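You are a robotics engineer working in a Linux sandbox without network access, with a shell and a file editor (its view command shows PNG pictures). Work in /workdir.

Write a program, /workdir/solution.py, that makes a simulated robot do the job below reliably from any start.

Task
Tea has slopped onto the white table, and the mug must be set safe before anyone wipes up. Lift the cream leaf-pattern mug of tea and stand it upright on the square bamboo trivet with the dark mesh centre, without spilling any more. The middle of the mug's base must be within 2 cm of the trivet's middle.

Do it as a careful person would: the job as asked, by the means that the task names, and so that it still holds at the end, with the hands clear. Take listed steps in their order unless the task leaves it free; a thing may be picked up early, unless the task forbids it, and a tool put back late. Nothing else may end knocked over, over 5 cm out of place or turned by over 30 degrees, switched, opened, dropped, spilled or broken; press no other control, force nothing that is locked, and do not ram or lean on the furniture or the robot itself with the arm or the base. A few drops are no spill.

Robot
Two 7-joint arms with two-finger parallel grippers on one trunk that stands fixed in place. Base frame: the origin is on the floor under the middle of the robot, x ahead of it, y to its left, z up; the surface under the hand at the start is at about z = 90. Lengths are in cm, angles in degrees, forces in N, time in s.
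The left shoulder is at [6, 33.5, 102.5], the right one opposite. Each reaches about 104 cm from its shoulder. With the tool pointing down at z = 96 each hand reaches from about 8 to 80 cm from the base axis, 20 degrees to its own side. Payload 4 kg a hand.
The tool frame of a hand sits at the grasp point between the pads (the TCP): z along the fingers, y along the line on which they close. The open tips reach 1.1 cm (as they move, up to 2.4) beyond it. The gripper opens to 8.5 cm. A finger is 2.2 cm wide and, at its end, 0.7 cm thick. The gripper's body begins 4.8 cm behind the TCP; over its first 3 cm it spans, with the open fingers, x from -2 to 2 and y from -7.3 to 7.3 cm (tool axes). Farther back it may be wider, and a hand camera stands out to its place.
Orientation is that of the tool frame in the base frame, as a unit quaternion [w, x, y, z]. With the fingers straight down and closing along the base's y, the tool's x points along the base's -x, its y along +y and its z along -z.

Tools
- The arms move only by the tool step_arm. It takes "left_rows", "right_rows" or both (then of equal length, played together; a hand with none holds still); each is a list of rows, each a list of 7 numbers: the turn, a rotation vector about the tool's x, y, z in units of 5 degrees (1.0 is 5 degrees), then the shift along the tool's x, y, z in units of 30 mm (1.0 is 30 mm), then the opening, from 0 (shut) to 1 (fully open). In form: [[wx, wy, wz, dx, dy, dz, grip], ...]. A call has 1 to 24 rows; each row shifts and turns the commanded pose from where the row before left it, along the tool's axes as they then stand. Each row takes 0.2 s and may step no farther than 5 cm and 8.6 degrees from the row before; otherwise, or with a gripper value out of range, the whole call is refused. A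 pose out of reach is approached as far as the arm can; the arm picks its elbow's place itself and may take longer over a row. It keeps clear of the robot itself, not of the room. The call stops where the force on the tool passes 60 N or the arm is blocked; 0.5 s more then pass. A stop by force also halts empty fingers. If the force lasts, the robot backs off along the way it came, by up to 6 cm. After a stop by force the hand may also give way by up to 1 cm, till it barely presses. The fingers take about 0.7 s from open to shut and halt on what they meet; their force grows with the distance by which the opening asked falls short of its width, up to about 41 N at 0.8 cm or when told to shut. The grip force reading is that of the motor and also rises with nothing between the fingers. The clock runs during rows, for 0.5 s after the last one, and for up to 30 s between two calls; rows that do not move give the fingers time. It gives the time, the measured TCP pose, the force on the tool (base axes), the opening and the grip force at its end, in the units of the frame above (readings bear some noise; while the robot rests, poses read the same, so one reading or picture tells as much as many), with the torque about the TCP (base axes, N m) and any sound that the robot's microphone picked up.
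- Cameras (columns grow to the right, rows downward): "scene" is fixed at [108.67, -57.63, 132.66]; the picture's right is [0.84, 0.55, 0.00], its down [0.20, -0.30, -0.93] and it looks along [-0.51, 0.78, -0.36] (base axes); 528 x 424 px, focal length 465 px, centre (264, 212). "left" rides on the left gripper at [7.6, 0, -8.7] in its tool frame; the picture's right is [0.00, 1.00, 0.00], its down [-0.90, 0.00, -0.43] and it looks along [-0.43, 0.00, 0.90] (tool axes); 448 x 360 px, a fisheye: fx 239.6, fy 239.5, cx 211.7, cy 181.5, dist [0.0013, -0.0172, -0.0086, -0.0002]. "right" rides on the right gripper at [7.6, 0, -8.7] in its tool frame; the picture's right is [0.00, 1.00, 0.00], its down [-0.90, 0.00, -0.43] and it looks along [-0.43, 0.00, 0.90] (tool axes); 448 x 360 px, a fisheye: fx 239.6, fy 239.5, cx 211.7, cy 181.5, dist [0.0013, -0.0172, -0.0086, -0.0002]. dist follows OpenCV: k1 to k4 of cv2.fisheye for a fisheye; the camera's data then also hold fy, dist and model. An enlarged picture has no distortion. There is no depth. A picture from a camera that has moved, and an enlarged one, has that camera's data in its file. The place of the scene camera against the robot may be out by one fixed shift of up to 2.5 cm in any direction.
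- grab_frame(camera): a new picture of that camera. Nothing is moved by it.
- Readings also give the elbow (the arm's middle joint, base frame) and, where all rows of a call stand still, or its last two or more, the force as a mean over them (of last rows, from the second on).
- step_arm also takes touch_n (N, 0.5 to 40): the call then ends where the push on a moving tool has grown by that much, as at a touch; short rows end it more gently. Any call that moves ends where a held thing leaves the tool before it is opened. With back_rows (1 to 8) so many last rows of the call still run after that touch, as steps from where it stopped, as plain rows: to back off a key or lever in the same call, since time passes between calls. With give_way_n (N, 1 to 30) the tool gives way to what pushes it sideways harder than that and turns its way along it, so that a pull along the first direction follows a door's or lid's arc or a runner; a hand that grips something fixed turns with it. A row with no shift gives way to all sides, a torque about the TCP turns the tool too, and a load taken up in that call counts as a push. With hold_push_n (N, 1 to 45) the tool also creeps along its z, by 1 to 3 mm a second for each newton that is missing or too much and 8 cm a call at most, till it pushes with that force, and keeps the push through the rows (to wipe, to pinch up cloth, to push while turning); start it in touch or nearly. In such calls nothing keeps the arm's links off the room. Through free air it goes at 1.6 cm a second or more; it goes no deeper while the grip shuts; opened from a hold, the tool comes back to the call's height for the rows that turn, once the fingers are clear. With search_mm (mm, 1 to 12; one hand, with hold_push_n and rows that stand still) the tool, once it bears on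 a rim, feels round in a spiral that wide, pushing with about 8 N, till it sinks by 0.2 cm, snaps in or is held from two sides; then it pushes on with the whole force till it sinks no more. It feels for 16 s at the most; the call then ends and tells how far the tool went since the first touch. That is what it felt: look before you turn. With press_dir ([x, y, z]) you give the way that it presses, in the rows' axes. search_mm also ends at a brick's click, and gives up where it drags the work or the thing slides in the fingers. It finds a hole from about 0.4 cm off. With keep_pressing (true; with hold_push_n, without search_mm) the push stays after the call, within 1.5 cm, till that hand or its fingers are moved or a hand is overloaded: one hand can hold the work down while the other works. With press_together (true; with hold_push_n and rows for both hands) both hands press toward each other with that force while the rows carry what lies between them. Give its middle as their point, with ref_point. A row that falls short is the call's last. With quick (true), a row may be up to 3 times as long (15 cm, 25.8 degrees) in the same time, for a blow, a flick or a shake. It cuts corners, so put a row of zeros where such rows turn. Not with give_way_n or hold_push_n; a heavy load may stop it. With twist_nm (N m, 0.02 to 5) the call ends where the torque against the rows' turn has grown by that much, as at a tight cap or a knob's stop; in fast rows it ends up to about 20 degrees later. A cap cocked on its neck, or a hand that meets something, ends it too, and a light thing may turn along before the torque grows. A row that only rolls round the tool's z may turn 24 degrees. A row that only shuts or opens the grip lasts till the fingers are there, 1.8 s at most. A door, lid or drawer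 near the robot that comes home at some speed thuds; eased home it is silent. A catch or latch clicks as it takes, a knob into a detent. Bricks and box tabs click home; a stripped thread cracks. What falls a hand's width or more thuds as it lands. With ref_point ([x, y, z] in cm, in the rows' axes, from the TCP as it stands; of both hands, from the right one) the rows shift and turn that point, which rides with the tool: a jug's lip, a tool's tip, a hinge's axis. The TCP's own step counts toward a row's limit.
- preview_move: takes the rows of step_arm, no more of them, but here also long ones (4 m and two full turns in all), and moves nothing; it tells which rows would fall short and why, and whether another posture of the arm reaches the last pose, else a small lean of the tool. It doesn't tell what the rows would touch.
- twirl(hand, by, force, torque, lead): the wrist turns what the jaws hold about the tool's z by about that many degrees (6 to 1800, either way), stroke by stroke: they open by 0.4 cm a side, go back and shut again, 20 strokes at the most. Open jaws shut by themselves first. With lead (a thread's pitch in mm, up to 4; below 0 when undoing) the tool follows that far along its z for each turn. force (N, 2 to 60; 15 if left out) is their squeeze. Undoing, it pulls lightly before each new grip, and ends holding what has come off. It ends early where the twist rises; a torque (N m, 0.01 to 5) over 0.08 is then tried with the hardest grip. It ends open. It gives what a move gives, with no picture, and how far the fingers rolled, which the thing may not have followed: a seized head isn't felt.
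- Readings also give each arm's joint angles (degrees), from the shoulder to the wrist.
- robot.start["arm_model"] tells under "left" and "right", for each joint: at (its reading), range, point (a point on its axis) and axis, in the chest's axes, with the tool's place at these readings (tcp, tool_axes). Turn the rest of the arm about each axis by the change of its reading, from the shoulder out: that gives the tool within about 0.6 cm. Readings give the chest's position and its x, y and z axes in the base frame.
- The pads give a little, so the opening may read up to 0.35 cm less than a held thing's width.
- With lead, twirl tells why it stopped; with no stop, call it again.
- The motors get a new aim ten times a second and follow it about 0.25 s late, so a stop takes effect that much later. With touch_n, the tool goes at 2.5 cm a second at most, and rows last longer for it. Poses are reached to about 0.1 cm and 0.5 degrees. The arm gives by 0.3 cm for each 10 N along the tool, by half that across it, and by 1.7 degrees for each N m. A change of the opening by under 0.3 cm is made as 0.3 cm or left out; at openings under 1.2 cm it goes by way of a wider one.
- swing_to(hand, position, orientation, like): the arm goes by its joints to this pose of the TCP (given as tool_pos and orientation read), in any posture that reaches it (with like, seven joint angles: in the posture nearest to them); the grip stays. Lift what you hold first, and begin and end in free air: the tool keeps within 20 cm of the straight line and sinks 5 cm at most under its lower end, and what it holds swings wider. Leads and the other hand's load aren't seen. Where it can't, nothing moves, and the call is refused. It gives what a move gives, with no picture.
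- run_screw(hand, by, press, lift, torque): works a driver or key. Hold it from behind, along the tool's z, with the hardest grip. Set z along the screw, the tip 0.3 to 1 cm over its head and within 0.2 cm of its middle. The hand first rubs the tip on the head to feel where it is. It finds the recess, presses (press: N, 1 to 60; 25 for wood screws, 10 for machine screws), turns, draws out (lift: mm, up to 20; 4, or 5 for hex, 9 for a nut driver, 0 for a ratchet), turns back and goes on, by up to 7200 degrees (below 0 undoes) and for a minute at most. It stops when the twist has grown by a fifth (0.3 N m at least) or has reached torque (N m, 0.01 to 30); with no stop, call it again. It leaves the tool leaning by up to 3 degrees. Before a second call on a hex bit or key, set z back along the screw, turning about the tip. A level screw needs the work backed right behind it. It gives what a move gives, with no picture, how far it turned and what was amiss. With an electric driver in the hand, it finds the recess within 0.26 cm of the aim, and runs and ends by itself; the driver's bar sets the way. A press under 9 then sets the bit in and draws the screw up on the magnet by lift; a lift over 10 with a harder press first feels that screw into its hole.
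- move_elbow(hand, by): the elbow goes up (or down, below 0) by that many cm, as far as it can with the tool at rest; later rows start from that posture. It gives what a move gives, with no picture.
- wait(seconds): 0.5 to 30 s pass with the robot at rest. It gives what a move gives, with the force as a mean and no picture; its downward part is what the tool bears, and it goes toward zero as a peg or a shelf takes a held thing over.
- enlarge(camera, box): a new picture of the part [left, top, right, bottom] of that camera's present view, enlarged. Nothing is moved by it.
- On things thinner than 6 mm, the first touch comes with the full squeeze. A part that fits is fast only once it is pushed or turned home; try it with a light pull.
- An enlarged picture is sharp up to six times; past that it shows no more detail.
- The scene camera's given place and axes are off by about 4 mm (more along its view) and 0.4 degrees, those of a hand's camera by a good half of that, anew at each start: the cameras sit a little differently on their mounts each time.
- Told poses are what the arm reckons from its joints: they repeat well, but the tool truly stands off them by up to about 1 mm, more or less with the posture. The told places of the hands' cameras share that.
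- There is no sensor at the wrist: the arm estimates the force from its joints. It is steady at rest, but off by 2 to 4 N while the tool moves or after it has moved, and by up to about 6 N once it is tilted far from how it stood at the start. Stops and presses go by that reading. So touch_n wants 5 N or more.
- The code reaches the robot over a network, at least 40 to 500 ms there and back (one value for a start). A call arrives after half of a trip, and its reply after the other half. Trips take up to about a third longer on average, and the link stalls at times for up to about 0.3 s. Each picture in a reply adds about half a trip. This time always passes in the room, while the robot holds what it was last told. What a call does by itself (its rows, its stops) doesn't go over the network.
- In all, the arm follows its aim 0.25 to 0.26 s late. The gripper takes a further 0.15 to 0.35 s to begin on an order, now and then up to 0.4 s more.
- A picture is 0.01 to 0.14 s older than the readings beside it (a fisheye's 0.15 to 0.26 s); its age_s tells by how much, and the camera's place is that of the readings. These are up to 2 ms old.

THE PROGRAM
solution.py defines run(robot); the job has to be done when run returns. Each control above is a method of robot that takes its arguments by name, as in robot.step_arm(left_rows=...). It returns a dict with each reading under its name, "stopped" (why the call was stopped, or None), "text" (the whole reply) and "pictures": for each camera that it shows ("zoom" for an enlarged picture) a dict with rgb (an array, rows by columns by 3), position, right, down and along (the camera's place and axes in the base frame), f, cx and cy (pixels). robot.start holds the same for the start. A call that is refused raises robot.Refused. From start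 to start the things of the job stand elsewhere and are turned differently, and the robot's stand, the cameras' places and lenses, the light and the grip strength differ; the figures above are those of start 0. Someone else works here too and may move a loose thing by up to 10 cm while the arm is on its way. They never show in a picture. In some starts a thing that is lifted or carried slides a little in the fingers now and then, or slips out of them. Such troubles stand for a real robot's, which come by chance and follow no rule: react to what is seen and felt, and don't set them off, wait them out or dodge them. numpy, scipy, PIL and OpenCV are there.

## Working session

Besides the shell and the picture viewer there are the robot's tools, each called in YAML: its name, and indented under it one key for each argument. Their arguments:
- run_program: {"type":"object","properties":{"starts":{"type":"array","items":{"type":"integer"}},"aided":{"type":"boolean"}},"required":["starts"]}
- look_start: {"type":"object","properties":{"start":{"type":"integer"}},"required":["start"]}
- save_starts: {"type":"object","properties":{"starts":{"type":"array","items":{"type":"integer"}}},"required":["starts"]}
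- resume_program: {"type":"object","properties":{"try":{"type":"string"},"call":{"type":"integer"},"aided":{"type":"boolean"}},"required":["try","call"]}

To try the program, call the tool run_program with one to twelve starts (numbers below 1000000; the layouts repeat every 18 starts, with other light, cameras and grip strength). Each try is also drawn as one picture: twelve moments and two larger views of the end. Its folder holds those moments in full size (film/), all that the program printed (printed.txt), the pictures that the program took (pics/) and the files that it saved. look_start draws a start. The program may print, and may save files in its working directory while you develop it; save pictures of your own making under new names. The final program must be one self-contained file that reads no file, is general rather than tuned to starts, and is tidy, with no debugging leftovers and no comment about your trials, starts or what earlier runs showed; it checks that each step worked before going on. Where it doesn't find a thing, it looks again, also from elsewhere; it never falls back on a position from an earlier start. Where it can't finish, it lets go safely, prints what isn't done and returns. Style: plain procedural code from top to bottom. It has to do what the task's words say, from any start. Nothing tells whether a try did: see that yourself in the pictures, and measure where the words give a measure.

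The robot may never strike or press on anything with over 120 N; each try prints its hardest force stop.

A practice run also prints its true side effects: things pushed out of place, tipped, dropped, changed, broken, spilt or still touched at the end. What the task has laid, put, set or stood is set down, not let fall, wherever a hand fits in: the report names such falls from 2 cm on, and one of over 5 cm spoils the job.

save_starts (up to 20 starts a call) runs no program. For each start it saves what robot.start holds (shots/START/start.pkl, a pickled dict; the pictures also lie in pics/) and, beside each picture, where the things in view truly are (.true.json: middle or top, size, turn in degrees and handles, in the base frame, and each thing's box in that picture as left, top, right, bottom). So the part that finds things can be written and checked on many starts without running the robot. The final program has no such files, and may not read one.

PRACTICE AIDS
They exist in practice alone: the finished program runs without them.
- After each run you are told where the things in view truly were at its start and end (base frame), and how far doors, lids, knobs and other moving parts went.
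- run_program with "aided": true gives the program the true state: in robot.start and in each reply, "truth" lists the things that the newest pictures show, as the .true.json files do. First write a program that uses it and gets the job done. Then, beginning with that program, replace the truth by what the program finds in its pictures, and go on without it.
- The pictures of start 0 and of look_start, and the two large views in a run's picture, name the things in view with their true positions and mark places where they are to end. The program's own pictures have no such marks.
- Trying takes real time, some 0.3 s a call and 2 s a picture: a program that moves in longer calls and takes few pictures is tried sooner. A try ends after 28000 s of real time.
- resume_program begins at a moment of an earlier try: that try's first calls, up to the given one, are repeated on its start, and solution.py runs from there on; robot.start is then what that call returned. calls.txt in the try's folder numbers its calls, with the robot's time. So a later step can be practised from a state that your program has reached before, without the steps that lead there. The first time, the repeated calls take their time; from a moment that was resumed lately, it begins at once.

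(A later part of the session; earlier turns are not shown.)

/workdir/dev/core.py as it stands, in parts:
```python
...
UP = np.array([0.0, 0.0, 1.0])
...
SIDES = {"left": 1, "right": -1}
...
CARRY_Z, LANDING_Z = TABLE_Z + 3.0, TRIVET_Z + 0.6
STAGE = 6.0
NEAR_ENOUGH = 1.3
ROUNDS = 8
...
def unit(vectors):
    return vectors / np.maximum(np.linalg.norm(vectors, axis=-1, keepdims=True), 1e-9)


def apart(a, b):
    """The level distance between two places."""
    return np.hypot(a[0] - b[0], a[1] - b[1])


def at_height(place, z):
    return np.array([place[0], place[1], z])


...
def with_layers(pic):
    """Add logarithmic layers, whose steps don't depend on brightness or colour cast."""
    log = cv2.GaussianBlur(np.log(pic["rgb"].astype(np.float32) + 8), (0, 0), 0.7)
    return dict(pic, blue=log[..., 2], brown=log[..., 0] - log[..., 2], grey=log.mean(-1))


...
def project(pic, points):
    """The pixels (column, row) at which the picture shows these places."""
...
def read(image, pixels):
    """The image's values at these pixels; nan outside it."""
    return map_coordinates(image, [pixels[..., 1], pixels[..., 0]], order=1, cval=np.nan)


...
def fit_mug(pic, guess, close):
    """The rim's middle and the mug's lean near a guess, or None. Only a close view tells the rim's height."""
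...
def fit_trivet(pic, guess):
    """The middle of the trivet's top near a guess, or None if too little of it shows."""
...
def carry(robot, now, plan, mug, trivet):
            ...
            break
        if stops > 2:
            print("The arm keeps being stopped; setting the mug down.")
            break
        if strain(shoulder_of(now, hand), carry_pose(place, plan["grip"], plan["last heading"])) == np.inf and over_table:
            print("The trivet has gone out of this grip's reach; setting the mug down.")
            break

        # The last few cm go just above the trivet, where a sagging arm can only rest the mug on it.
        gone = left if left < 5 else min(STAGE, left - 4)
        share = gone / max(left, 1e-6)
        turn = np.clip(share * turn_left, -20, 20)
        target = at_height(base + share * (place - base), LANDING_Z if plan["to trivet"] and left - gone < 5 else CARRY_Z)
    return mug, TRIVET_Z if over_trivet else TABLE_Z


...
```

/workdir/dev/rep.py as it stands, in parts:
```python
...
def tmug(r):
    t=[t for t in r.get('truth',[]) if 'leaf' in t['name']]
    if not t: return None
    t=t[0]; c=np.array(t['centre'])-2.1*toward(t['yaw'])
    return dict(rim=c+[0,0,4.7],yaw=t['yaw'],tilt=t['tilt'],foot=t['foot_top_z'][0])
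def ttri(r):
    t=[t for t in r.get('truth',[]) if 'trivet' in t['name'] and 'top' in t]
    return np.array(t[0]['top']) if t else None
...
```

```bash
cd /workdir && python3 dev/rep.py '008_start8' v | cut -c1-200 | sed -n 1,75p | grep -v grab_frame | grep -v enlarge; python3 dev/rep.py '008_start0' v | cut -c1-200 | grep -v grab_frame | grep -v enlarge | sed -n 10,28p
```

```text
008_start8 t=125.6 elbow>=129 stops=2
  survey mug err [ 0.0 -0.0  0.0] handle err 0 trivet err [-0.1  0.1] true miss 41.6
  plan right (20, 3.0, 0, 54) hd 84->51 to [76.0  7.9 90.9] True
    step_arm t=22.2 [ 42.7 -28.3 108.3] F[ 0.6 -2.1  4.6] w8.51 mug[ 43.8 -18.4  99.4] tilt 0 
      look [ 0.0  0.3 -0.1] tilt 0.4 q 1.00
    step_arm t=25.3 [ 43.0 -26.3  99.2] F[-0.1  0.2  4.4] w8.51 mug[ 43.8 -18.4  99.4] tilt 0 
      look [0.1 0.2 0.0] tilt 0.7 q 1.00
    step_arm t=30.9 [ 43.8 -18.3  96.4] F[-0.5 -2.0  2.6] w8.51 mug[ 43.8 -18.4  99.4] tilt 0 
    step_arm t=31.7 [ 43.8 -18.4  96.4] F[-0.5 -1.9  2.6] w8.51 mug[ 43.8 -18.4  99.4] tilt 0 
      look [ 0.1  0.1 -0.0] tilt 0.6 q 1.00
    step_arm t=33.5 [ 43.8 -18.4  96.4] F[-0.4 -0.4  3.4] w7.96 mug[ 43.8 -18.4  99.4] tilt 0 
    step_arm t=36.1 [ 43.8 -18.4  99.3] F[ 0.5  0.1 -6.2] w8.03 mug[ 43.8 -17.8  99.8] tilt 0 
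      look [ 0.1  0.1 -0.0] tilt 0.7 q 0.97
      trivet [-0.6 -0.1]
    step_arm t=38.4 [ 43.8 -18.3  99.0] F[ 0.3 -0.8 -2.5] w8.03 mug[ 43.8 -17.8  99.4] tilt 0 stopped in row 6 (right hand): the force on the tool changed by as much as was a
    step_arm t=39.6 [ 43.8 -18.3  99.0] F[ 0.3 -1.0  1.3] w8.51 mug[ 43.8 -17.8  99.4] tilt 0 
    step_arm t=43.4 [ 42.9 -26.3 101.9] F[0.4 0.6 1.4] w8.51 mug[ 43.8 -17.8  99.4] tilt 0 
    step_arm t=46.4 [ 42.9 -26.3 120.0] F[ 0.2  0.6 -0.5] w8.51 mug[ 43.8 -17.8  99.4] tilt 0 
    swing_to t=51.0 [ 40.0 -43.1 135.0] F[-0.6 -1.1  1.9] w8.51 mug[ 43.8 -17.8  99.4] tilt 0 
  survey mug err [ 0.0 -0.1  0.0] handle err 1 trivet err [-0.1  0.1] true miss 41.2
    swing_to t=57.5 [ 43.3 -27.9 120.4] F[ 3.2 -0.8 -0.4] w8.51 mug[ 43.8 -17.8  99.4] tilt 0 
    move_elbow t=60.2 [ 43.3 -27.8 120.4] F[ 1.0 -1.5  1.4] w8.51 mug[ 43.8 -17.8  99.4] tilt 0 
  plan right (20, 3.0, 0, 54) hd 87->51 to [76.0  7.9 90.9] True
    step_arm t=63.3 [ 43.2 -27.8 108.4] F[0.1 0.0 3.3] w8.51 mug[ 43.8 -17.8  99.4] tilt 0 
      look [ 0.0  0.2 -0.0] tilt 0.5 q 1.00
    step_arm t=66.4 [ 43.5 -25.7  99.3] F[ 0.6 -3.0  2.8] w8.51 mug[ 43.8 -17.8  99.4] tilt 0 
      look [ 0.1  0.2 -0.0] tilt 0.7 q 1.00
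    step_arm t=72.0 [ 43.9 -17.8  96.4] F[ 1.0 -1.8  1.5] w8.51 mug[ 43.8 -17.8  99.4] tilt 0 
      look [ 0.1  0.1 -0.0] tilt 0.6 q 0.99
    step_arm t=73.9 [ 43.9 -17.8  96.5] F[ 0.6 -0.6  0.9] w7.99 mug[ 43.8 -17.8  99.4] tilt 0 
    step_arm t=76.4 [ 43.9 -17.8  99.4] F[-0.1  0.5 -6.3] w7.99 mug[ 43.8 -17.8 102.4] tilt 0 
      look [ 0.1  0.1 -0.0] tilt 0.6 q 0.99
      trivet [-0.6 -0.1]
    step_arm t=81.2 [ 48.5 -13.9  99.4] F[-0.7 -1.9 -4.1] w7.99 mug[ 48.4 -13.9 102.4] tilt 0 
      look [ 0.1  0.1 -0.0] tilt 0.5 q 1.00
      trivet [-0.6 -0.1]
    step_arm t=85.9 [ 53.2 -10.2  99.5] F[-0.7 -1.2 -3.9] w7.99 mug[ 53.1 -10.2 102.4] tilt 1 
      look [0.1 0.1 0.0] tilt 0.1 q 1.00
      trivet [-0.6 -0.1]
    step_arm t=90.7 [57.8 -6.4 99.5] F[ 0.2 -3.1 -3.8] w7.99 mug[ 57.7  -6.4 102.4] tilt 1 
      look [0.2 0.1 0.0] tilt 0.2 q 1.00
      trivet [-0.6 -0.1]
    step_arm t=95.4 [62.6 -2.8 99.5] F[-0.4 -2.0 -5.3] w7.99 mug[ 62.4  -2.7 102.4] tilt 1 
      look [ 0.1  0.1 -0.0] tilt 0.2 q 1.00
      trivet [-0.2  0.1]
    step_arm t=100.2 [67.3  1.0 99.5] F[ 1.3 -0.9 -4.2] w7.99 mug[ 67.1   1.1 102.4] tilt 1 
      look [ 0.3  0.1 -0.0] tilt 0.1 q 1.00
      trivet [-0.1  0.1]
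    step_arm t=105.2 [72.0  4.8 98.0] F[ 0.3 -1.4 -4.0] w7.99 mug[ 71.8   4.8 100.9] tilt 1 
      look [ 0.3  0.1 -0.1] tilt 0.2 q 1.00
      trivet [-0.2  0.2]
    step_arm t=109.5 [75.8  7.9 97.9] F[ 0.3 -0.6 -3.2] w7.99 mug[ 75.6   8.0 100.9] tilt 1 
      look [ 0.3 -0.0 -0.0] tilt 0.1 q 1.00
      trivet [-0.2  0.2]
    step_arm t=112.6 [75.8  7.9 97.4] F[ 0.6 -0.5  0.1] w7.99 mug[ 75.7   8.0 100.3] tilt 1 stopped in row 10 (right hand): the force on the tool changed by as much as was 
    step_arm t=113.8 [75.8  7.9 97.4] F[-0.1 -1.3  1.6] w8.51 mug[ 75.7   8.0 100.3] tilt 0 
    step_arm t=117.6 [ 70.8   1.7 100.4] F[ 0.5 -1.5  2.4] w8.51 mug[ 75.7   8.0 100.3] tilt 0 
    step_arm t=120.8 [ 70.8   1.8 120.0] F[ 0.7 -1.2  1.9] w8.51 mug[ 75.7   8.0 100.3] tilt 0 
    swing_to t=125.6 [ 40.0 -43.0 135.0] F[ 1.0 -0.8  1.9] w8.51 mug[ 75.7   8.0 100.3] tilt 0 
  survey mug err [0.1 0.1 0.0] handle err 4 trivet err [-0.2  0.2] true miss 0.5
      look [ 0.2  0.1 -0.1] tilt 0.4 q 1.00
    step_arm t=37.8 [64.5 -9.6 96.3] F[-2.9  0.1  2.0] w8.03 mug[64.5 -9.7 99.4] tilt 0 
    step_arm t=40.5 [64.5 -9.6 99.2] F[-2.5  0.4 -3.5] w8.03 mug[ 64.5  -9.7 102.4] tilt 0 
      look [ 0.2  0.1 -0.0] tilt 0.4 q 1.00
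      trivet [-0.8 -0.2]
  !! slid to depth -0.2 tilt 0 foot 90.0 to trivet 37.9 w 8.03 stop=
    step_arm t=45.8 [68.9 -5.5 99.6] F[-1.8 -2.7  5.9] w8.03 mug[68.7 -5.7 99.4] tilt 0 
      look [ 0.2  0.1 -0.0] tilt 0.3 q 0.96
      trivet [-0.8 -0.2]
    step_arm t=48.0 [68.9 -5.5 99.6] F[-1.8  0.5  1.3] w8.03 mug[68.6 -5.6 99.4] tilt 0 stopped in row 6 (left hand): the force on the tool changed by as much as was as
    step_arm t=49.2 [68.9 -5.5 99.7] F[-1.5  0.0  3.4] w8.53 mug[68.6 -5.6 99.4] tilt 0 
    step_arm t=53.0 [ 60.9  -5.9 102.5] F[-0.5  1.4  2.9] w8.53 mug[68.6 -5.6 99.4] tilt 0 
    step_arm t=56.0 [ 61.0  -5.8 120.0] F[-2.9  0.8  1.5] w8.53 mug[68.6 -5.6 99.4] tilt 0 
    swing_to t=65.3 [ 40.0  43.1 135.0] F[-1.0 -0.2  0.9] w8.53 mug[68.6 -5.6 99.4] tilt 0 
  survey mug err [ 0.0 -0.1  0.0] handle err 2 trivet err [-0.3 -0.1] true miss 37.9
    swing_to t=74.2 [ 58.6  -6.2 120.4] F[-3.3  2.1  2.7] w8.53 mug[68.6 -5.6 99.4] tilt 0 
    move_elbow t=76.0 [ 58.6  -6.2 120.4] F[-1.0  0.3  3.1] w8.53 mug[68.6 -5.6 99.4] tilt 0 
  plan left (20, 3.0, 0, 54) hd 3->1 to [96.8 19.3 90.9] True
    step_arm t=79.0 [ 58.7  -6.2 108.4] F[-2.0  0.9  2.5] w8.53 mug[68.6 -5.6 99.4] tilt 0 
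```

View /workdir/runs/008_start8/film.png

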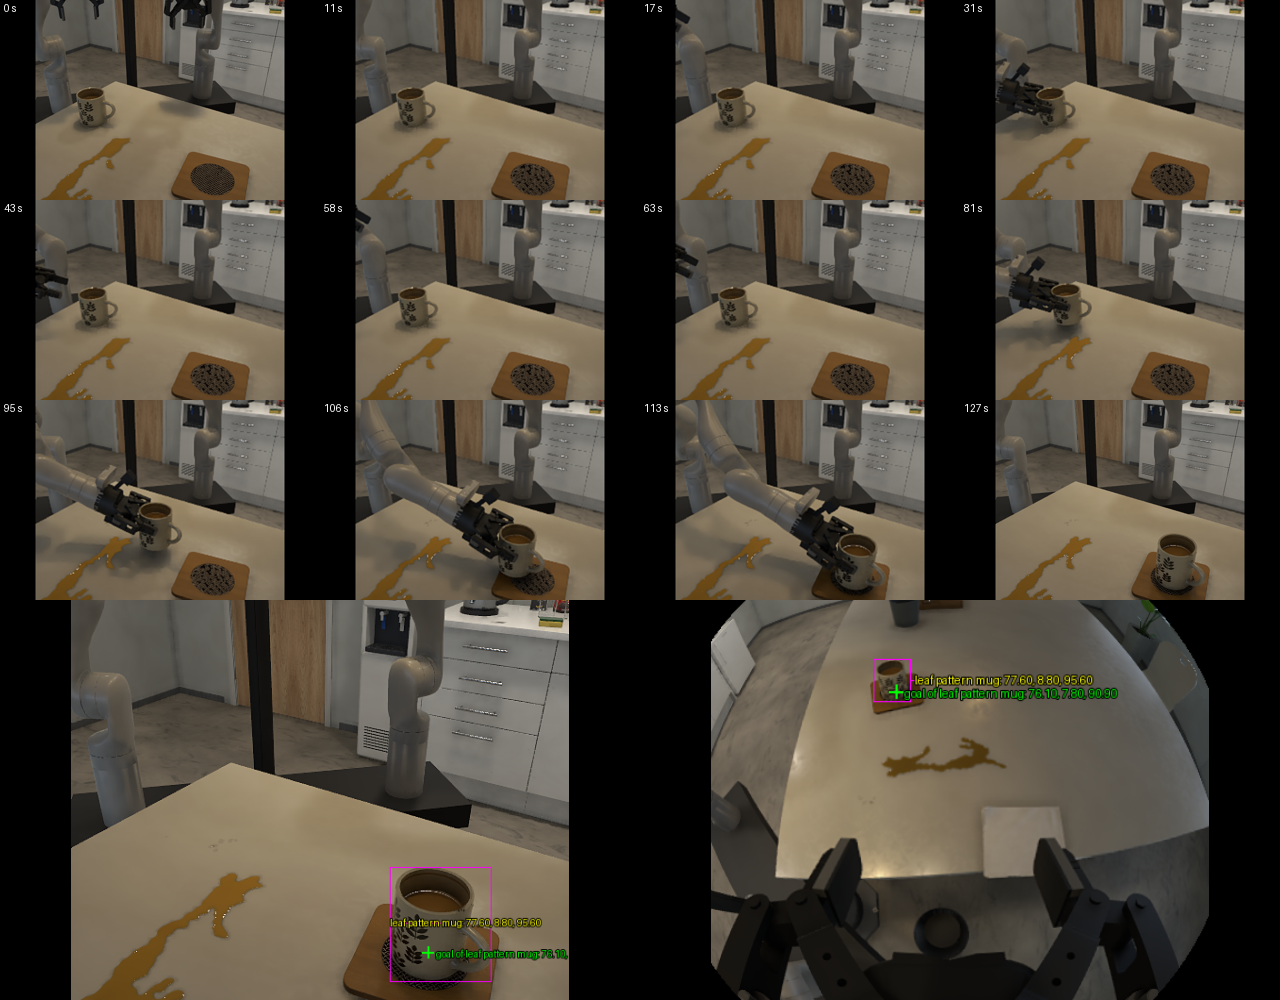

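```bash
cd /workdir && python3 - <<'E'
p='dev/core.py'; s=open(p).read()
def rep(a,b):
    global s
    assert s.count(a)==1,(s.count(a),a)
    s=s.replace(a,b)
rep('''        # The last few cm go just above the trivet, where a sagging arm can only rest the mug on it.
        gone = left if left < 5 else min(STAGE, left - 4)
        share = gone / max(left, 1e-6)
        turn = np.clip(share * turn_left, -20, 20)
        target = at_height(base + share * (place - base), LANDING_Z if plan["to trivet"] and left - gone < 5 else CARRY_Z)
''','''        # Stages are short near the trivet, lest a mug that slips shove it. The last one goes just above it,
        # where a sagging arm can only rest the mug on it.
        gone = min(left, NEAR_STAGE if apart(base, trivet) < 18 else FAR_STAGE)
        share = gone / max(left, 1e-6)
        turn = np.clip(share * turn_left, -20, 20)
        landing = plan["to trivet"] and left - gone < NEAR_STAGE
        target = at_height(base + share * (place - base), LANDING_Z if landing else CARRY_Z)
''')
rep('STAGE = 6.0\n','FAR_STAGE, NEAR_STAGE = 6.0, 3.5\n')
open(p,'w').write(s)
E
cat dev/core.py dev/tail.py > solution.py
```

```text
(no output)
```

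run_program:
  starts: [109,110,112,115,119,121]
  aided: true

```text
start 109: the program ran to its end; ended at 123 s after 82 calls; force stops 0; side effects: none; picture: runs/009_start109/film.png
truly, at the start (base frame, cm): leaf pattern mug middle [44.7, -20.9, 94.7], turned 57.0 degrees; bamboo trivet top [79.3, 7.8, 90.9], turned -67.0 degrees; paper napkin middle [61.4, -47.7, 91.2], its own corners [[61.8, -35.7, 91.1], [49.7, -45.3, 91.2], [61.1, -59.7, 91.0], [73.2, -50.1, 91.2]], 100% lying open; paper napkin middle [61.7, -47.8, 91.5], its own corners [[61.7, -36.3, 93.2], [49.9, -45.7, 91.4], [61.7, -59.8, 91.4], [73.6, -49.8, 91.5]], 100% lying open; paper napkin middle [61.6, -47.6, 90.8], its own corners [[61.8, -35.6, 90.8], [49.8, -45.4, 90.8], [61.5, -59.6, 90.7], [73.5, -49.8, 90.8]], 100% lying open; paper napkin middle [62.1, -47.8, 91.3], its own corners [[61.9, -35.8, 91.3], [50.2, -46.0, 91.3], [62.2, -59.9, 91.2], [74.0, -49.7, 91.3]], 100% lying open; paper napkin middle [61.7, -47.4, 90.3], its own corners [[61.9, -35.4, 90.3], [49.9, -45.2, 90.3], [61.5, -59.4, 90.1], [73.5, -49.7, 90.3]], 100% lying open; paper napkin middle [61.7, -47.9, 90.4], its own corners [[62.0, -35.9, 90.4], [49.9, -45.5, 90.4], [61.4, -59.9, 90.2], [73.5, -50.3, 90.4]], 100% lying open; paper napkin middle [61.8, -47.6, 90.1], its own corners [[61.5, -35.5, 90.1], [49.9, -45.8, 90.0], [62.1, -59.6, 89.9], [73.7, -49.3, 90.1]], 100% lying open
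truly, at the end (base frame, cm): leaf pattern mug middle [80.7, 9.1, 95.6], turned 36.0 degrees; bamboo trivet top [79.3, 7.8, 90.9], turned -67.0 degrees
Done: the mug stands 0.1 cm from the trivet's middle.

start 110: the program ran to its end; ended at 129 s after 70 calls; force stops 0; side effects: none; picture: runs/009_start110/film.png
truly, at the start (base frame, cm): leaf pattern mug middle [80.3, -33.3, 94.7], turned 57.0 degrees; bamboo trivet top [95.7, -7.4, 90.9], turned -19.0 degrees; paper napkin middle [65.0, -44.2, 91.2], its own corners [[65.3, -32.1, 91.1], [53.2, -41.8, 91.2], [64.6, -56.2, 91.0], [76.8, -46.6, 91.2]], 100% lying open; paper napkin middle [65.3, -44.3, 91.5], its own corners [[65.2, -32.8, 93.2], [53.4, -42.2, 91.4], [65.3, -56.3, 91.4], [77.1, -46.3, 91.5]], 100% lying open; paper napkin middle [65.2, -44.1, 90.8], its own corners [[65.3, -32.0, 90.8], [53.3, -41.9, 90.8], [65.0, -56.1, 90.7], [77.0, -46.2, 90.8]], 100% lying open; paper napkin middle [65.6, -44.3, 91.3], its own corners [[65.4, -32.3, 91.3], [53.7, -42.4, 91.3], [65.8, -56.3, 91.2], [77.5, -46.2, 91.3]], 100% lying open; paper napkin middle [65.2, -43.9, 90.3], its own corners [[65.4, -31.9, 90.3], [53.4, -41.6, 90.3], [65.0, -55.9, 90.1], [77.0, -46.1, 90.3]], 100% lying open; paper napkin middle [65.6, -44.4, 91.0], its own corners [[65.6, -32.4, 91.0], [53.7, -42.3, 91.0], [65.5, -56.4, 90.9], [77.4, -46.5, 91.0]], 100% lying open; paper napkin middle [65.5, -44.5, 90.9], its own corners [[65.2, -32.4, 90.9], [53.6, -42.7, 90.9], [65.7, -56.5, 90.8], [77.3, -46.3, 90.9]], 100% lying open; paper napkin middle [65.2, -44.4, 90.4], its own corners [[65.5, -32.3, 90.4], [53.4, -42.0, 90.4], [64.9, -56.4, 90.2], [77.0, -46.7, 90.4]], 100% lying open; paper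 napkin middle [65.4, -44.3, 90.5], its own corners [[65.5, -32.3, 90.5], [53.5, -42.2, 90.5], [65.3, -56.3, 90.4], [77.2, -46.4, 90.5]], 100% lying open; paper napkin middle [65.4, -44.6, 90.7], its own corners [[65.3, -32.5, 90.7], [53.5, -42.7, 90.6], [65.6, -56.6, 90.5], [77.3, -46.4, 90.7]], 100% lying open; paper napkin middle [65.3, -44.0, 90.1], its own corners [[65.0, -32.0, 90.1], [53.4, -42.3, 90.0], [65.6, -56.1, 89.9], [77.2, -45.8, 90.1]], 100% lying open; paper napkin middle [65.5, -44.1, 90.2], its own corners [[65.3, -32.1, 90.2], [53.6, -42.3, 90.1], [65.7, -56.1, 90.0], [77.4, -45.9, 90.2]], 100% lying open
truly, at the end (base frame, cm): leaf pattern mug middle [96.3, -5.6, 95.6], turned 56.0 degrees; bamboo trivet top [95.7, -7.4, 90.9], turned -19.0 degrees
Done: the mug stands 0.2 cm from the trivet's middle.

start 112: the program ran to its end; ended at 106 s after 77 calls; force stops 0; side effects: none; picture: runs/009_start112/film.png
truly, at the start (base frame, cm): leaf pattern mug middle [57.5, -10.4, 94.7], turned 57.0 degrees; bamboo trivet top [98.4, -5.6, 90.9], turned -73.0 degrees; paper napkin middle [72.0, -44.2, 91.2], its own corners [[72.4, -32.1, 91.1], [60.3, -41.8, 91.2], [71.7, -56.2, 91.0], [83.8, -46.6, 91.2]], 100% lying open
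truly, at the end (base frame, cm): leaf pattern mug middle [99.0, -4.6, 95.6], turned 26.0 degrees
Done: the mug stands 0.7 cm from the trivet's middle.

start 115: the program ran to its end; ended at 109 s after 77 calls; force stops 0; side effects: none; picture: runs/009_start115/film.png
truly, at the start (base frame, cm): leaf pattern mug middle [78.6, -24.6, 94.7], turned 57.0 degrees; bamboo trivet top [88.6, 14.0, 90.9], turned -65.0 degrees; paper napkin middle [65.0, -44.2, 91.2], its own corners [[65.3, -32.1, 91.1], [53.2, -41.8, 91.2], [64.6, -56.2, 91.0], [76.8, -46.6, 91.2]], 100% lying open; paper napkin middle [65.3, -44.3, 91.5], its own corners [[65.2, -32.8, 93.2], [53.4, -42.2, 91.4], [65.3, -56.3, 91.4], [77.1, -46.3, 91.5]], 100% lying open; paper napkin middle [65.2, -44.0, 90.8], its own corners [[65.3, -32.0, 90.8], [53.3, -41.9, 90.8], [65.0, -56.1, 90.7], [77.0, -46.2, 90.8]], 100% lying open; paper napkin middle [65.6, -44.3, 91.3], its own corners [[65.4, -32.3, 91.3], [53.7, -42.4, 91.3], [65.8, -56.3, 91.2], [77.5, -46.2, 91.3]], 100% lying open; paper napkin middle [65.2, -43.9, 90.3], its own corners [[65.4, -31.9, 90.3], [53.4, -41.6, 90.3], [65.0, -55.9, 90.1], [77.0, -46.1, 90.3]], 100% lying open; paper napkin middle [65.2, -44.4, 90.4], its own corners [[65.6, -32.3, 90.4], [53.4, -42.0, 90.4], [64.9, -56.4, 90.2], [77.0, -46.7, 90.4]], 100% lying open; paper napkin middle [65.3, -44.0, 90.1], its own corners [[65.0, -32.0, 90.1], [53.4, -42.3, 90.0], [65.6, -56.1, 89.9], [77.2, -45.8, 90.1]], 100% lying open; paper napkin middle [65.5, -44.1, 90.2], its own corners [[65.3, -32.1, 90.2], [53.6, -42.3, 90.1], [65.7, -56.1, 90.0], [77.4, -45.9, 90.2]], 100% lying open
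truly, at the end (base frame, cm): leaf pattern mug middle [88.7, 15.7, 95.6], turned 56.0 degrees; bamboo trivet top [88.6, 14.0, 90.9], turned -65.0 degrees
Done: the mug stands 0.7 cm from the trivet's middle.

start 119: the program ran to its end; ended at 114 s after 78 calls; force stops 0; side effects: none; picture: runs/009_start119/film.png
truly, at the start (base frame, cm): leaf pattern mug middle [86.1, -21.3, 94.7], turned 102.0 degrees; bamboo trivet top [73.5, 17.4, 90.9], turned 129.0 degrees; small table bin middle [50.5, 43.5, 96.5], turned -90.0 degrees; bamboo trivet middle [73.6, 17.4, 90.4], turned 134.0 degrees
truly, at the end (base frame, cm): leaf pattern mug middle [73.1, 19.6, 95.6], turned 101.0 degrees; bamboo trivet top [73.5, 17.4, 90.9], turned 129.0 degrees; small table bin middle [50.5, 43.5, 96.5], turned -90.0 degrees
Done: the mug stands 0.2 cm from the trivet's middle.

start 121: the program ran to its end; ended at 102 s after 78 calls; force stops 0; side effects: none; picture: runs/009_start121/film.png
truly, at the start (base frame, cm): leaf pattern mug middle [72.3, -18.2, 94.7], turned 102.0 degrees; bamboo trivet top [76.6, 23.8, 90.9], turned 140.0 degrees; bamboo trivet middle [76.7, 23.8, 90.4], turned 144.0 degrees; paper napkin middle [77.2, -35.3, 91.2], its own corners [[68.9, -26.5, 91.1], [67.1, -41.9, 91.2], [85.4, -44.0, 91.0], [87.2, -28.7, 91.2]], 100% lying open; paper napkin middle [77.5, -35.2, 91.5], its own corners [[69.3, -27.1, 93.2], [67.6, -42.1, 91.4], [85.9, -43.6, 91.4], [87.2, -28.2, 91.5]], 100% lying open; paper napkin middle [77.2, -35.1, 90.8], its own corners [[68.8, -26.5, 90.8], [67.3, -41.9, 90.8], [85.6, -43.7, 90.7], [87.1, -28.3, 90.8]], 100% lying open; paper napkin middle [77.1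, -34.9, 90.3], its own corners [[68.8, -26.3, 90.3], [67.2, -41.7, 90.3], [85.5, -43.6, 90.1], [87.1, -28.2, 90.3]], 100% lying open; paper napkin middle [77.7, -34.9, 91.3], its own corners [[69.1, -26.6, 91.3], [68.0, -42.0, 91.3], [86.3, -43.3, 91.2], [87.5, -27.9, 91.3]], 100% lying open; paper napkin middle [77.7, -35.0, 91.0], its own corners [[69.3, -26.5, 91.0], [67.9, -41.9, 91.0], [86.2, -43.5, 90.9], [87.6, -28.1, 91.0]], 100% lying open; paper napkin middle [77.6, -35.1, 90.5], its own corners [[69.1, -26.5, 90.5], [67.7, -42.0, 90.5], [86.0, -43.7, 90.4], [87.4, -28.2, 90.5]], 100% lying open; paper napkin middle [77.5, -34.9, 90.2], its own corners [[68.9, -26.5, 90.2], [67.8, -42.0, 90.1], [86.2, -43.2, 90.0], [87.2, -27.8, 90.2]], 100% lying open; paper napkin middle [77.5, -35.3, 90.4], its own corners [[69.2, -26.5, 90.4], [67.5, -41.9, 90.4], [85.8, -44.0, 90.2], [87.5, -28.6, 90.4]], 100% lying open
truly, at the end (base frame, cm): leaf pattern mug middle [76.2, 25.8, 95.6], turned 100.0 degrees; bamboo trivet top [76.6, 23.8, 90.9], turned 140.0 degrees
Done: the mug stands 0.0 cm from the trivet's middle.
```

```bash
cd /workdir && python3 dev/rep.py '009_*' | cut -c1-200 | uniq -c
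```

```text
      1 009_start109 t=119.8 elbow>=126 stops=1
      1   survey mug err [-0.0  0.1  0.0] handle err 0 trivet err [-0.5  0.1] true miss 47.0
      1   plan right (20, 3.0, 0, 54) hd 70->49 to [78.8  7.9 90.9] True
      1   survey mug err [-0.2  0.1  0.0] handle err 6 trivet err [-0.6  0.1] true miss 0.3
      1 009_start110 t=123.3 elbow>=114 stops=1
      1   survey mug err [ 0.2 -0.1  0.0] handle err 0 trivet err [-0.2 -0.2] true miss 32.2
      1   plan right (20, 3.0, 0, 54) hd 16->16 to [95.5 -7.6 90.9] True
      1   survey mug err [ 0.1 -0.1  0.0] handle err 7 trivet err [-0.2 -0.2] true miss 0.6
      1 009_start112 t=103.7 elbow>=119 stops=1
      1   survey mug err [-0.0 -0.1  0.0] handle err 9 trivet err [-0.1 -0.1] true miss 42.6
      1   plan right (20, 3.0, 0, 54) hd 66->26 to [98.3 -5.7 90.9] True
      1       trivet [-0.6  0.5]
      1       trivet [-0.3  0.6]
      1   survey mug err [ 0.3 -0.2  0.0] handle err 7 trivet err [-0.2  0.0] true miss 1.3
      1 009_start115 t=106.8 elbow>=110 stops=1
      1   survey mug err [-0.2 -0.1  0.0] handle err 0 trivet err [-0.1  0.1] true miss 41.9
      1   plan right (20, 3.0, 0, 54) hd 30->30 to [88.5 14.1 90.9] True
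      1   survey mug err [ 0.1 -0.1  0.0] handle err 10 trivet err [-0.3  0.1] true miss 1.1
      1 009_start119 t=111.2 elbow>=123 stops=1
      1   survey mug err [0.0 0.4 0.0] handle err 0 trivet err [0.2 0.1] true miss 42.8
      1   plan right (20, 3.0, 0, 54) hd 48->47 to [73.7 17.5 90.9] True
      1   survey mug err [0.0 0.2 0.0] handle err 1 trivet err [0.2 0.1] true miss 0.1
      1 009_start121 t=101.0 elbow>=125 stops=1
      1   survey mug err [-0.2 -0.4  0.0] handle err 3 trivet err [-0.2 -0.5] true miss 44.2
      1   plan right (20, 3.0, 0, 54) hd 51->49 to [76.4 23.3 90.9] True
      1   survey mug err [-0.2 -0.3  0.0] handle err 5 trivet err [-0.2 -0.4] true miss 0.1
```

```bash
cd /workdir && cat > dev/bias.py <<'E'
import pickle,sys,glob,numpy as np
sys.path.insert(0,'/workdir/dev')
from core import *
from rep import tmug,ttri
np.set_printoptions(precision=2,suppress=True,linewidth=220,floatmode='fixed')
rows=[]
for d in sorted(sum([glob.glob('/workdir/runs/'+a) for a in sys.argv[1:]],[])):
    L=pickle.load(open(d+'/log.pkl','rb')); m=g=None; ins=False; k=0; res={}
    for name,kw,r in L:
        m=tmug(r) or m; g2=ttri(r); g=g if g2 is None else g2
        if name=='>survey': ins=True; res={}
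        if name=='enlarge' and ins:
            pic=with_layers(r['pictures']['zoom']); cam=kw['camera']
            def err(e,p):
                v=p-pic['position']; u=unit(at_height(v,0)); return np.array([e@u, e@np.cross(UP,u), e@u*(-v[2])/np.hypot(*v[:2]), np.linalg.norm(v)])
            c=np.array(pic['rgb'].shape[1::-1])/2
            if np.linalg.norm(project(pic,m['rim']-3*UP)-c)<25 and (cam,'m') not in res:
                v=fit_mug(pic,m['rim'],False)
                if v: res[cam,'m']=err(v['rim']-m['rim'],m['rim'])
            elif np.linalg.norm(project(pic,g)-c)<25:
                t=fit_trivet(pic,g)
                if t is not None: res[cam,'t']=err(t-g,g)
        if name=='<survey':
            ins=False
            for cam in SIDES:
                if (cam,'m') in res and (cam,'t') in res:
                    on=apart(m['rim'],g)<3
                    print(d[-12:],cam,on,res[cam,'m'],res[cam,'t'],'rel',(res[cam,'t']-res[cam,'m'])[:3]); rows.append(np.r_[on,res[cam,'m'],res[cam,'t']])
rows=np.array(rows)
for on in (0,1):
    r=rows[rows[:,0]==on]; print(on,'mug',r[:,1:4].mean(0),r[:,1:4].std(0),'triv',r[:,5:8].mean(0),r[:,5:8].std(0),'rel',(r[:,5:8]-r[:,1:4]).mean(0),(r[:,5:8]-r[:,1:4]).std(0))
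E
python3 dev/bias.py '008_*' '009_*' | tail -32;  python3 dev/rep.py '009_start112' v | cut -c1-200 | grep -v grab_frame | grep -v enlarge | tail -26
```

```text
      look [0.2 0.2 0.1] tilt 0.5 q 0.99
      trivet [ 0.1 -0.4]
    step_arm t=61.2 [80.0 -8.9 99.7] F[-0.1  0.2 -6.9] w7.99 mug[ 80.1  -8.9 102.1] tilt 2 
      look [0.2 0.3 0.1] tilt 1.1 q 1.00
      trivet [0.0 0.3]
    step_arm t=66.7 [ 85.8  -7.9 100.0] F[-0.2  0.6 -6.6] w7.96 mug[ 85.8  -7.9 102.4] tilt 0 
      look [0.2 0.1 0.1] tilt 0.3 q 1.00
      trivet [0.1 0.3]
    step_arm t=71.0 [89.2 -7.2 99.9] F[-0.6  2.3 -6.7] w7.96 mug[ 89.3  -7.2 102.3] tilt 1 
      look [0.2 0.1 0.1] tilt 0.3 q 1.00
      trivet [-0.1  0.6]
    step_arm t=75.3 [ 92.6  -6.5 100.0] F[ 0.0  1.6 -5.7] w7.96 mug[ 92.7  -6.5 102.4] tilt 0 
      look [0.2 0.2 0.0] tilt 0.3 q 0.96
      trivet [-0.2  0.6]
    step_arm t=80.5 [96.0 -5.6 98.3] F[-0.3  0.6 -6.0] w7.99 mug[ 96.0  -5.6 100.5] tilt 1 
      look [ 0.1  0.1 -0.0] tilt 1.6 q 0.96
      trivet [-0.6  0.5]
    step_arm t=83.6 [97.0 -5.4 98.9] F[-0.6  2.4 -7.0] w7.99 mug[ 97.1  -5.4 101.0] tilt 1 
      look [0.2 0.2 0.1] tilt 0.2 q 0.96
      trivet [-0.3  0.6]
    step_arm t=87.7 [97.1 -5.5 98.3] F[-0.1  1.1 -2.9] w7.99 mug[ 97.1  -5.5 100.3] tilt 0 stopped in row 11 (right hand): the force on the tool changed by as much as was 
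    step_arm t=89.5 [97.1 -5.5 98.0] F[-0.1  2.5 -0.1] w8.51 mug[ 97.1  -5.5 100.3] tilt 0 
    step_arm t=93.4 [ 89.9  -9.0 101.0] F[-0.1  2.1 -1.5] w8.51 mug[ 97.1  -5.5 100.3] tilt 0 
    step_arm t=96.7 [ 83.8 -12.0 120.0] F[-0.5  0.4 -0.3] w8.51 mug[ 97.1  -5.5 100.3] tilt 0 
    swing_to t=103.7 [ 40.0 -43.0 135.0] F[ 0.1  0.9 -0.5] w8.51 mug[ 97.1  -5.5 100.3] tilt 0 
  survey mug err [ 0.3 -0.2  0.0] handle err 7 trivet err [-0.2  0.0] true miss 1.3Traceback (most recent call last):
  File "/workdir/dev/bias.py", line 31, in <module>
    r=rows[rows[:,0]==on]; print(on,'mug',r[:,1:4].mean(0),r[:,1:4].std(0),'triv',r[:,5:8].mean(0),r[:,5:8].std(0),'rel',(r[:,5:8]-r[:,1:4]).mean(0),(r[:,5:8]-r[:,1:4]).std(0))
           ~~~~^^^^^
IndexError: too many indices for array: array is 1-dimensional, but 2 were indexed
```

```bash
cd /workdir && python3 - <<'E'
import pickle,sys,numpy as np
sys.path.insert(0,'/workdir/dev')
from core import *
from rep import tmug,ttri
L=pickle.load(open('runs/009_start112/log.pkl','rb'))
m=g=None
for name,kw,r in L[:16]:
    m=tmug(r) or m; g2=ttri(r); g=g if g2 is None else g2
    print(name,kw if name=='enlarge' else '')
    if name=='enlarge':
        p=r['pictures']['zoom']; print(p['rgb'].shape,project(p,m['rim']-3*UP),project(p,g),p['cx'],p['cy'])
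E
```

```text
start 
>survey 
swing_to 
step_arm 
swing_to 
grab_frame 
grab_frame 
enlarge {'camera': 'left', 'box': [280, 67, 348, 135]}
(448, 448, 3) [195.5 255.8] [-327.8   30.7] -322.2 657.1
enlarge {'camera': 'right', 'box': [118, 98, 204, 183]}
(448, 448, 3) [236.7 239.9] [ 610.1 -144.5] 483.8 435.7
enlarge {'camera': 'left', 'box': [175, 21, 245, 91]}
(448, 448, 3) [756.8 477.5] [227.8 250.0] 233.5 883.0
enlarge {'camera': 'right', 'box': [197, 30, 271, 104]}
(448, 448, 3) [-130.9  619.9] [224.3 254.2] 104.1 806.2
<survey 
>reach_over 
swing_to 
move_elbow 
preview_move 
```

```bash
cd /workdir && sed -i 's/<25/<70/g' dev/bias.py && python3 dev/bias.py '008_*' '009_*' | tail -42
```

```text
s/008_start0 right False [-0.11  0.24 -0.12 63.58] [ -0.63   0.48  -0.41 102.58] rel [-0.52  0.24 -0.29]
s/008_start0 left False [ 0.31  0.19  0.25 74.85] [ 0.32  0.01  0.28 84.42] rel [ 0.01 -0.18  0.03]
s/008_start0 right False [-0.10  0.22 -0.10 67.68] [ -0.66   0.48  -0.42 102.58] rel [-0.56  0.26 -0.33]
s/008_start0 left True [ 0.47 -0.01  0.34 78.31] [ 0.01 -0.09  0.01 84.43] rel [-0.46 -0.09 -0.33]
s/008_start0 right True [-0.42  0.22 -0.23 97.44] [ -0.76   0.42  -0.49 102.65] rel [-0.33  0.20 -0.26]
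s/008_start6 left False [ 0.29  0.62  0.22 79.40] [-0.03  0.25 -0.03 77.37] rel [-0.32 -0.37 -0.24]
s/008_start6 right False [-0.23 -0.40 -0.30 59.58] [-0.86 -0.37 -0.65 91.55] rel [-0.63  0.04 -0.36]
s/008_start6 left False [ 0.22  0.59  0.17 74.92] [-0.03  0.25 -0.03 77.38] rel [-0.25 -0.34 -0.21]
s/008_start6 right False [-0.30 -0.46 -0.29 67.64] [-0.81 -0.40 -0.62 91.47] rel [-0.51  0.06 -0.33]
s/008_start6 left True [ 0.18  0.39  0.15 70.52] [-0.16  0.19 -0.17 77.33] rel [-0.34 -0.20 -0.32]
s/008_start6 right True [-0.67 -0.56 -0.43 86.09] [-0.90 -0.40 -0.68 91.60] rel [-0.23  0.16 -0.26]
s/008_start8 left False [ 0.30 -0.35  0.23 78.44] [-0.37 -0.45 -0.39 76.28] rel [-0.67 -0.10 -0.62]
s/008_start8 right False [ 0.32 -0.35  0.57 53.80] [ 0.45 -0.22  0.39 84.70] rel [ 0.13  0.13 -0.18]
s/008_start8 left False [ 0.30 -0.39  0.22 78.01] [-0.38 -0.44 -0.40 76.27] rel [-0.67 -0.05 -0.63]
s/008_start8 right False [ 0.28 -0.33  0.48 54.11] [ 0.37 -0.09  0.32 84.74] rel [ 0.09  0.24 -0.16]
s/008_start8 left True [-0.11 -0.15 -0.10 69.39] [-0.50 -0.44 -0.53 76.27] rel [-0.39 -0.29 -0.44]
s/008_start8 right True [ 0.52 -0.31  0.38 78.79] [ 0.08 -0.20  0.07 84.70] rel [-0.44  0.11 -0.31]
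009_start109 left False [-0.19  0.13 -0.13 81.89] [-0.48 -0.07 -0.48 77.89] rel [-0.29 -0.20 -0.35]
009_start109 right False [ 0.05  0.19  0.12 51.87] [-0.40  0.54 -0.33 86.19] rel [-0.45  0.35 -0.45]
009_start109 left True [-0.28  0.08 -0.24 71.28] [-0.57 -0.05 -0.58 77.89] rel [-0.29 -0.13 -0.34]
009_start109 right True [-0.23  0.27 -0.16 80.40] [-0.53  0.56 -0.45 86.23] rel [-0.30  0.29 -0.29]
009_start110 left False [  0.15   0.09   0.08 100.69] [-0.09 -0.23 -0.07 94.92] rel [-0.24 -0.32 -0.14]
009_start110 right False [ 0.16 -0.09  0.18 62.60] [-0.23 -0.14 -0.19 87.55] rel [-0.38 -0.05 -0.36]
009_start110 left True [ 0.12  0.02  0.07 89.32] [-0.10 -0.24 -0.07 94.90] rel [-0.22 -0.26 -0.14]
009_start110 right True [ 0.09 -0.27  0.06 81.63] [-0.20 -0.16 -0.16 87.62] rel [-0.29  0.11 -0.22]
009_start112 left False [ 0.47 -0.30  0.38 75.53] [ 0.33 -0.26  0.24 95.59] rel [-0.14  0.04 -0.14]
009_start112 right False [ 0.42  0.11  0.54 59.41] [-0.06  0.31 -0.04 90.08] rel [-0.48  0.19 -0.59]
009_start112 right True [ 0.19  0.04  0.12 83.76] [-0.05  0.29 -0.04 90.08] rel [-0.23  0.24 -0.16]
009_start115 left False [ 0.22 -0.12  0.13 93.29] [ 0.15  0.00  0.14 80.63] rel [-0.07  0.12  0.02]
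009_start115 right False [-0.38  0.28 -0.42 63.42] [-0.11  0.47 -0.08 94.58] rel [0.28 0.19 0.34]
009_start115 left True [ 0.38  0.02  0.31 73.75] [-0.07  0.12 -0.07 80.63] rel [-0.45  0.10 -0.38]
009_start115 right True [ 0.00  0.14  0.00 88.70] [-0.27  0.51 -0.20 94.51] rel [-0.28  0.37 -0.20]
009_start119 left False [-0.34  0.42 -0.19 95.24] [ 0.24  0.31  0.31 70.87] rel [ 0.59 -0.10  0.50]
009_start119 right False [ 0.01  0.37  0.01 70.15] [ 0.13  0.09  0.11 89.84] rel [ 0.13 -0.28  0.10]
009_start119 left True [ 0.10  0.31  0.11 63.71] [ 0.16  0.41  0.21 70.87] rel [0.06 0.10 0.10]
009_start119 right True [ 0.15  0.20  0.10 84.49] [ 0.01  0.09  0.01 89.87] rel [-0.14 -0.11 -0.09]
009_start121 left False [ 0.78 -0.28  0.51 86.82] [ 0.25 -0.42  0.32 70.38] rel [-0.53 -0.14 -0.18]
009_start121 right False [-0.37  0.20 -0.42 62.74] [-0.55  0.07 -0.39 95.53] rel [-0.17 -0.14  0.03]
009_start121 left True [ 0.16 -0.30  0.17 63.21] [ 0.11 -0.36  0.15 70.38] rel [-0.04 -0.06 -0.02]
009_start121 right True [-0.44  0.15 -0.26 90.31] [-0.58  0.12 -0.41 95.51] rel [-0.14 -0.02 -0.15]
0 mug [0.10 0.03 0.10] [0.30 0.32 0.29] triv [-0.13  0.01 -0.09] [0.39 0.31 0.32] rel [-0.24 -0.02 -0.19] [0.32 0.20 0.27]
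1 mug [0.01 0.01 0.02] [0.32 0.25 0.22] triv [-0.25  0.05 -0.20] [0.31 0.31 0.26] rel [-0.27  0.03 -0.22] [0.14 0.19 0.13]
```

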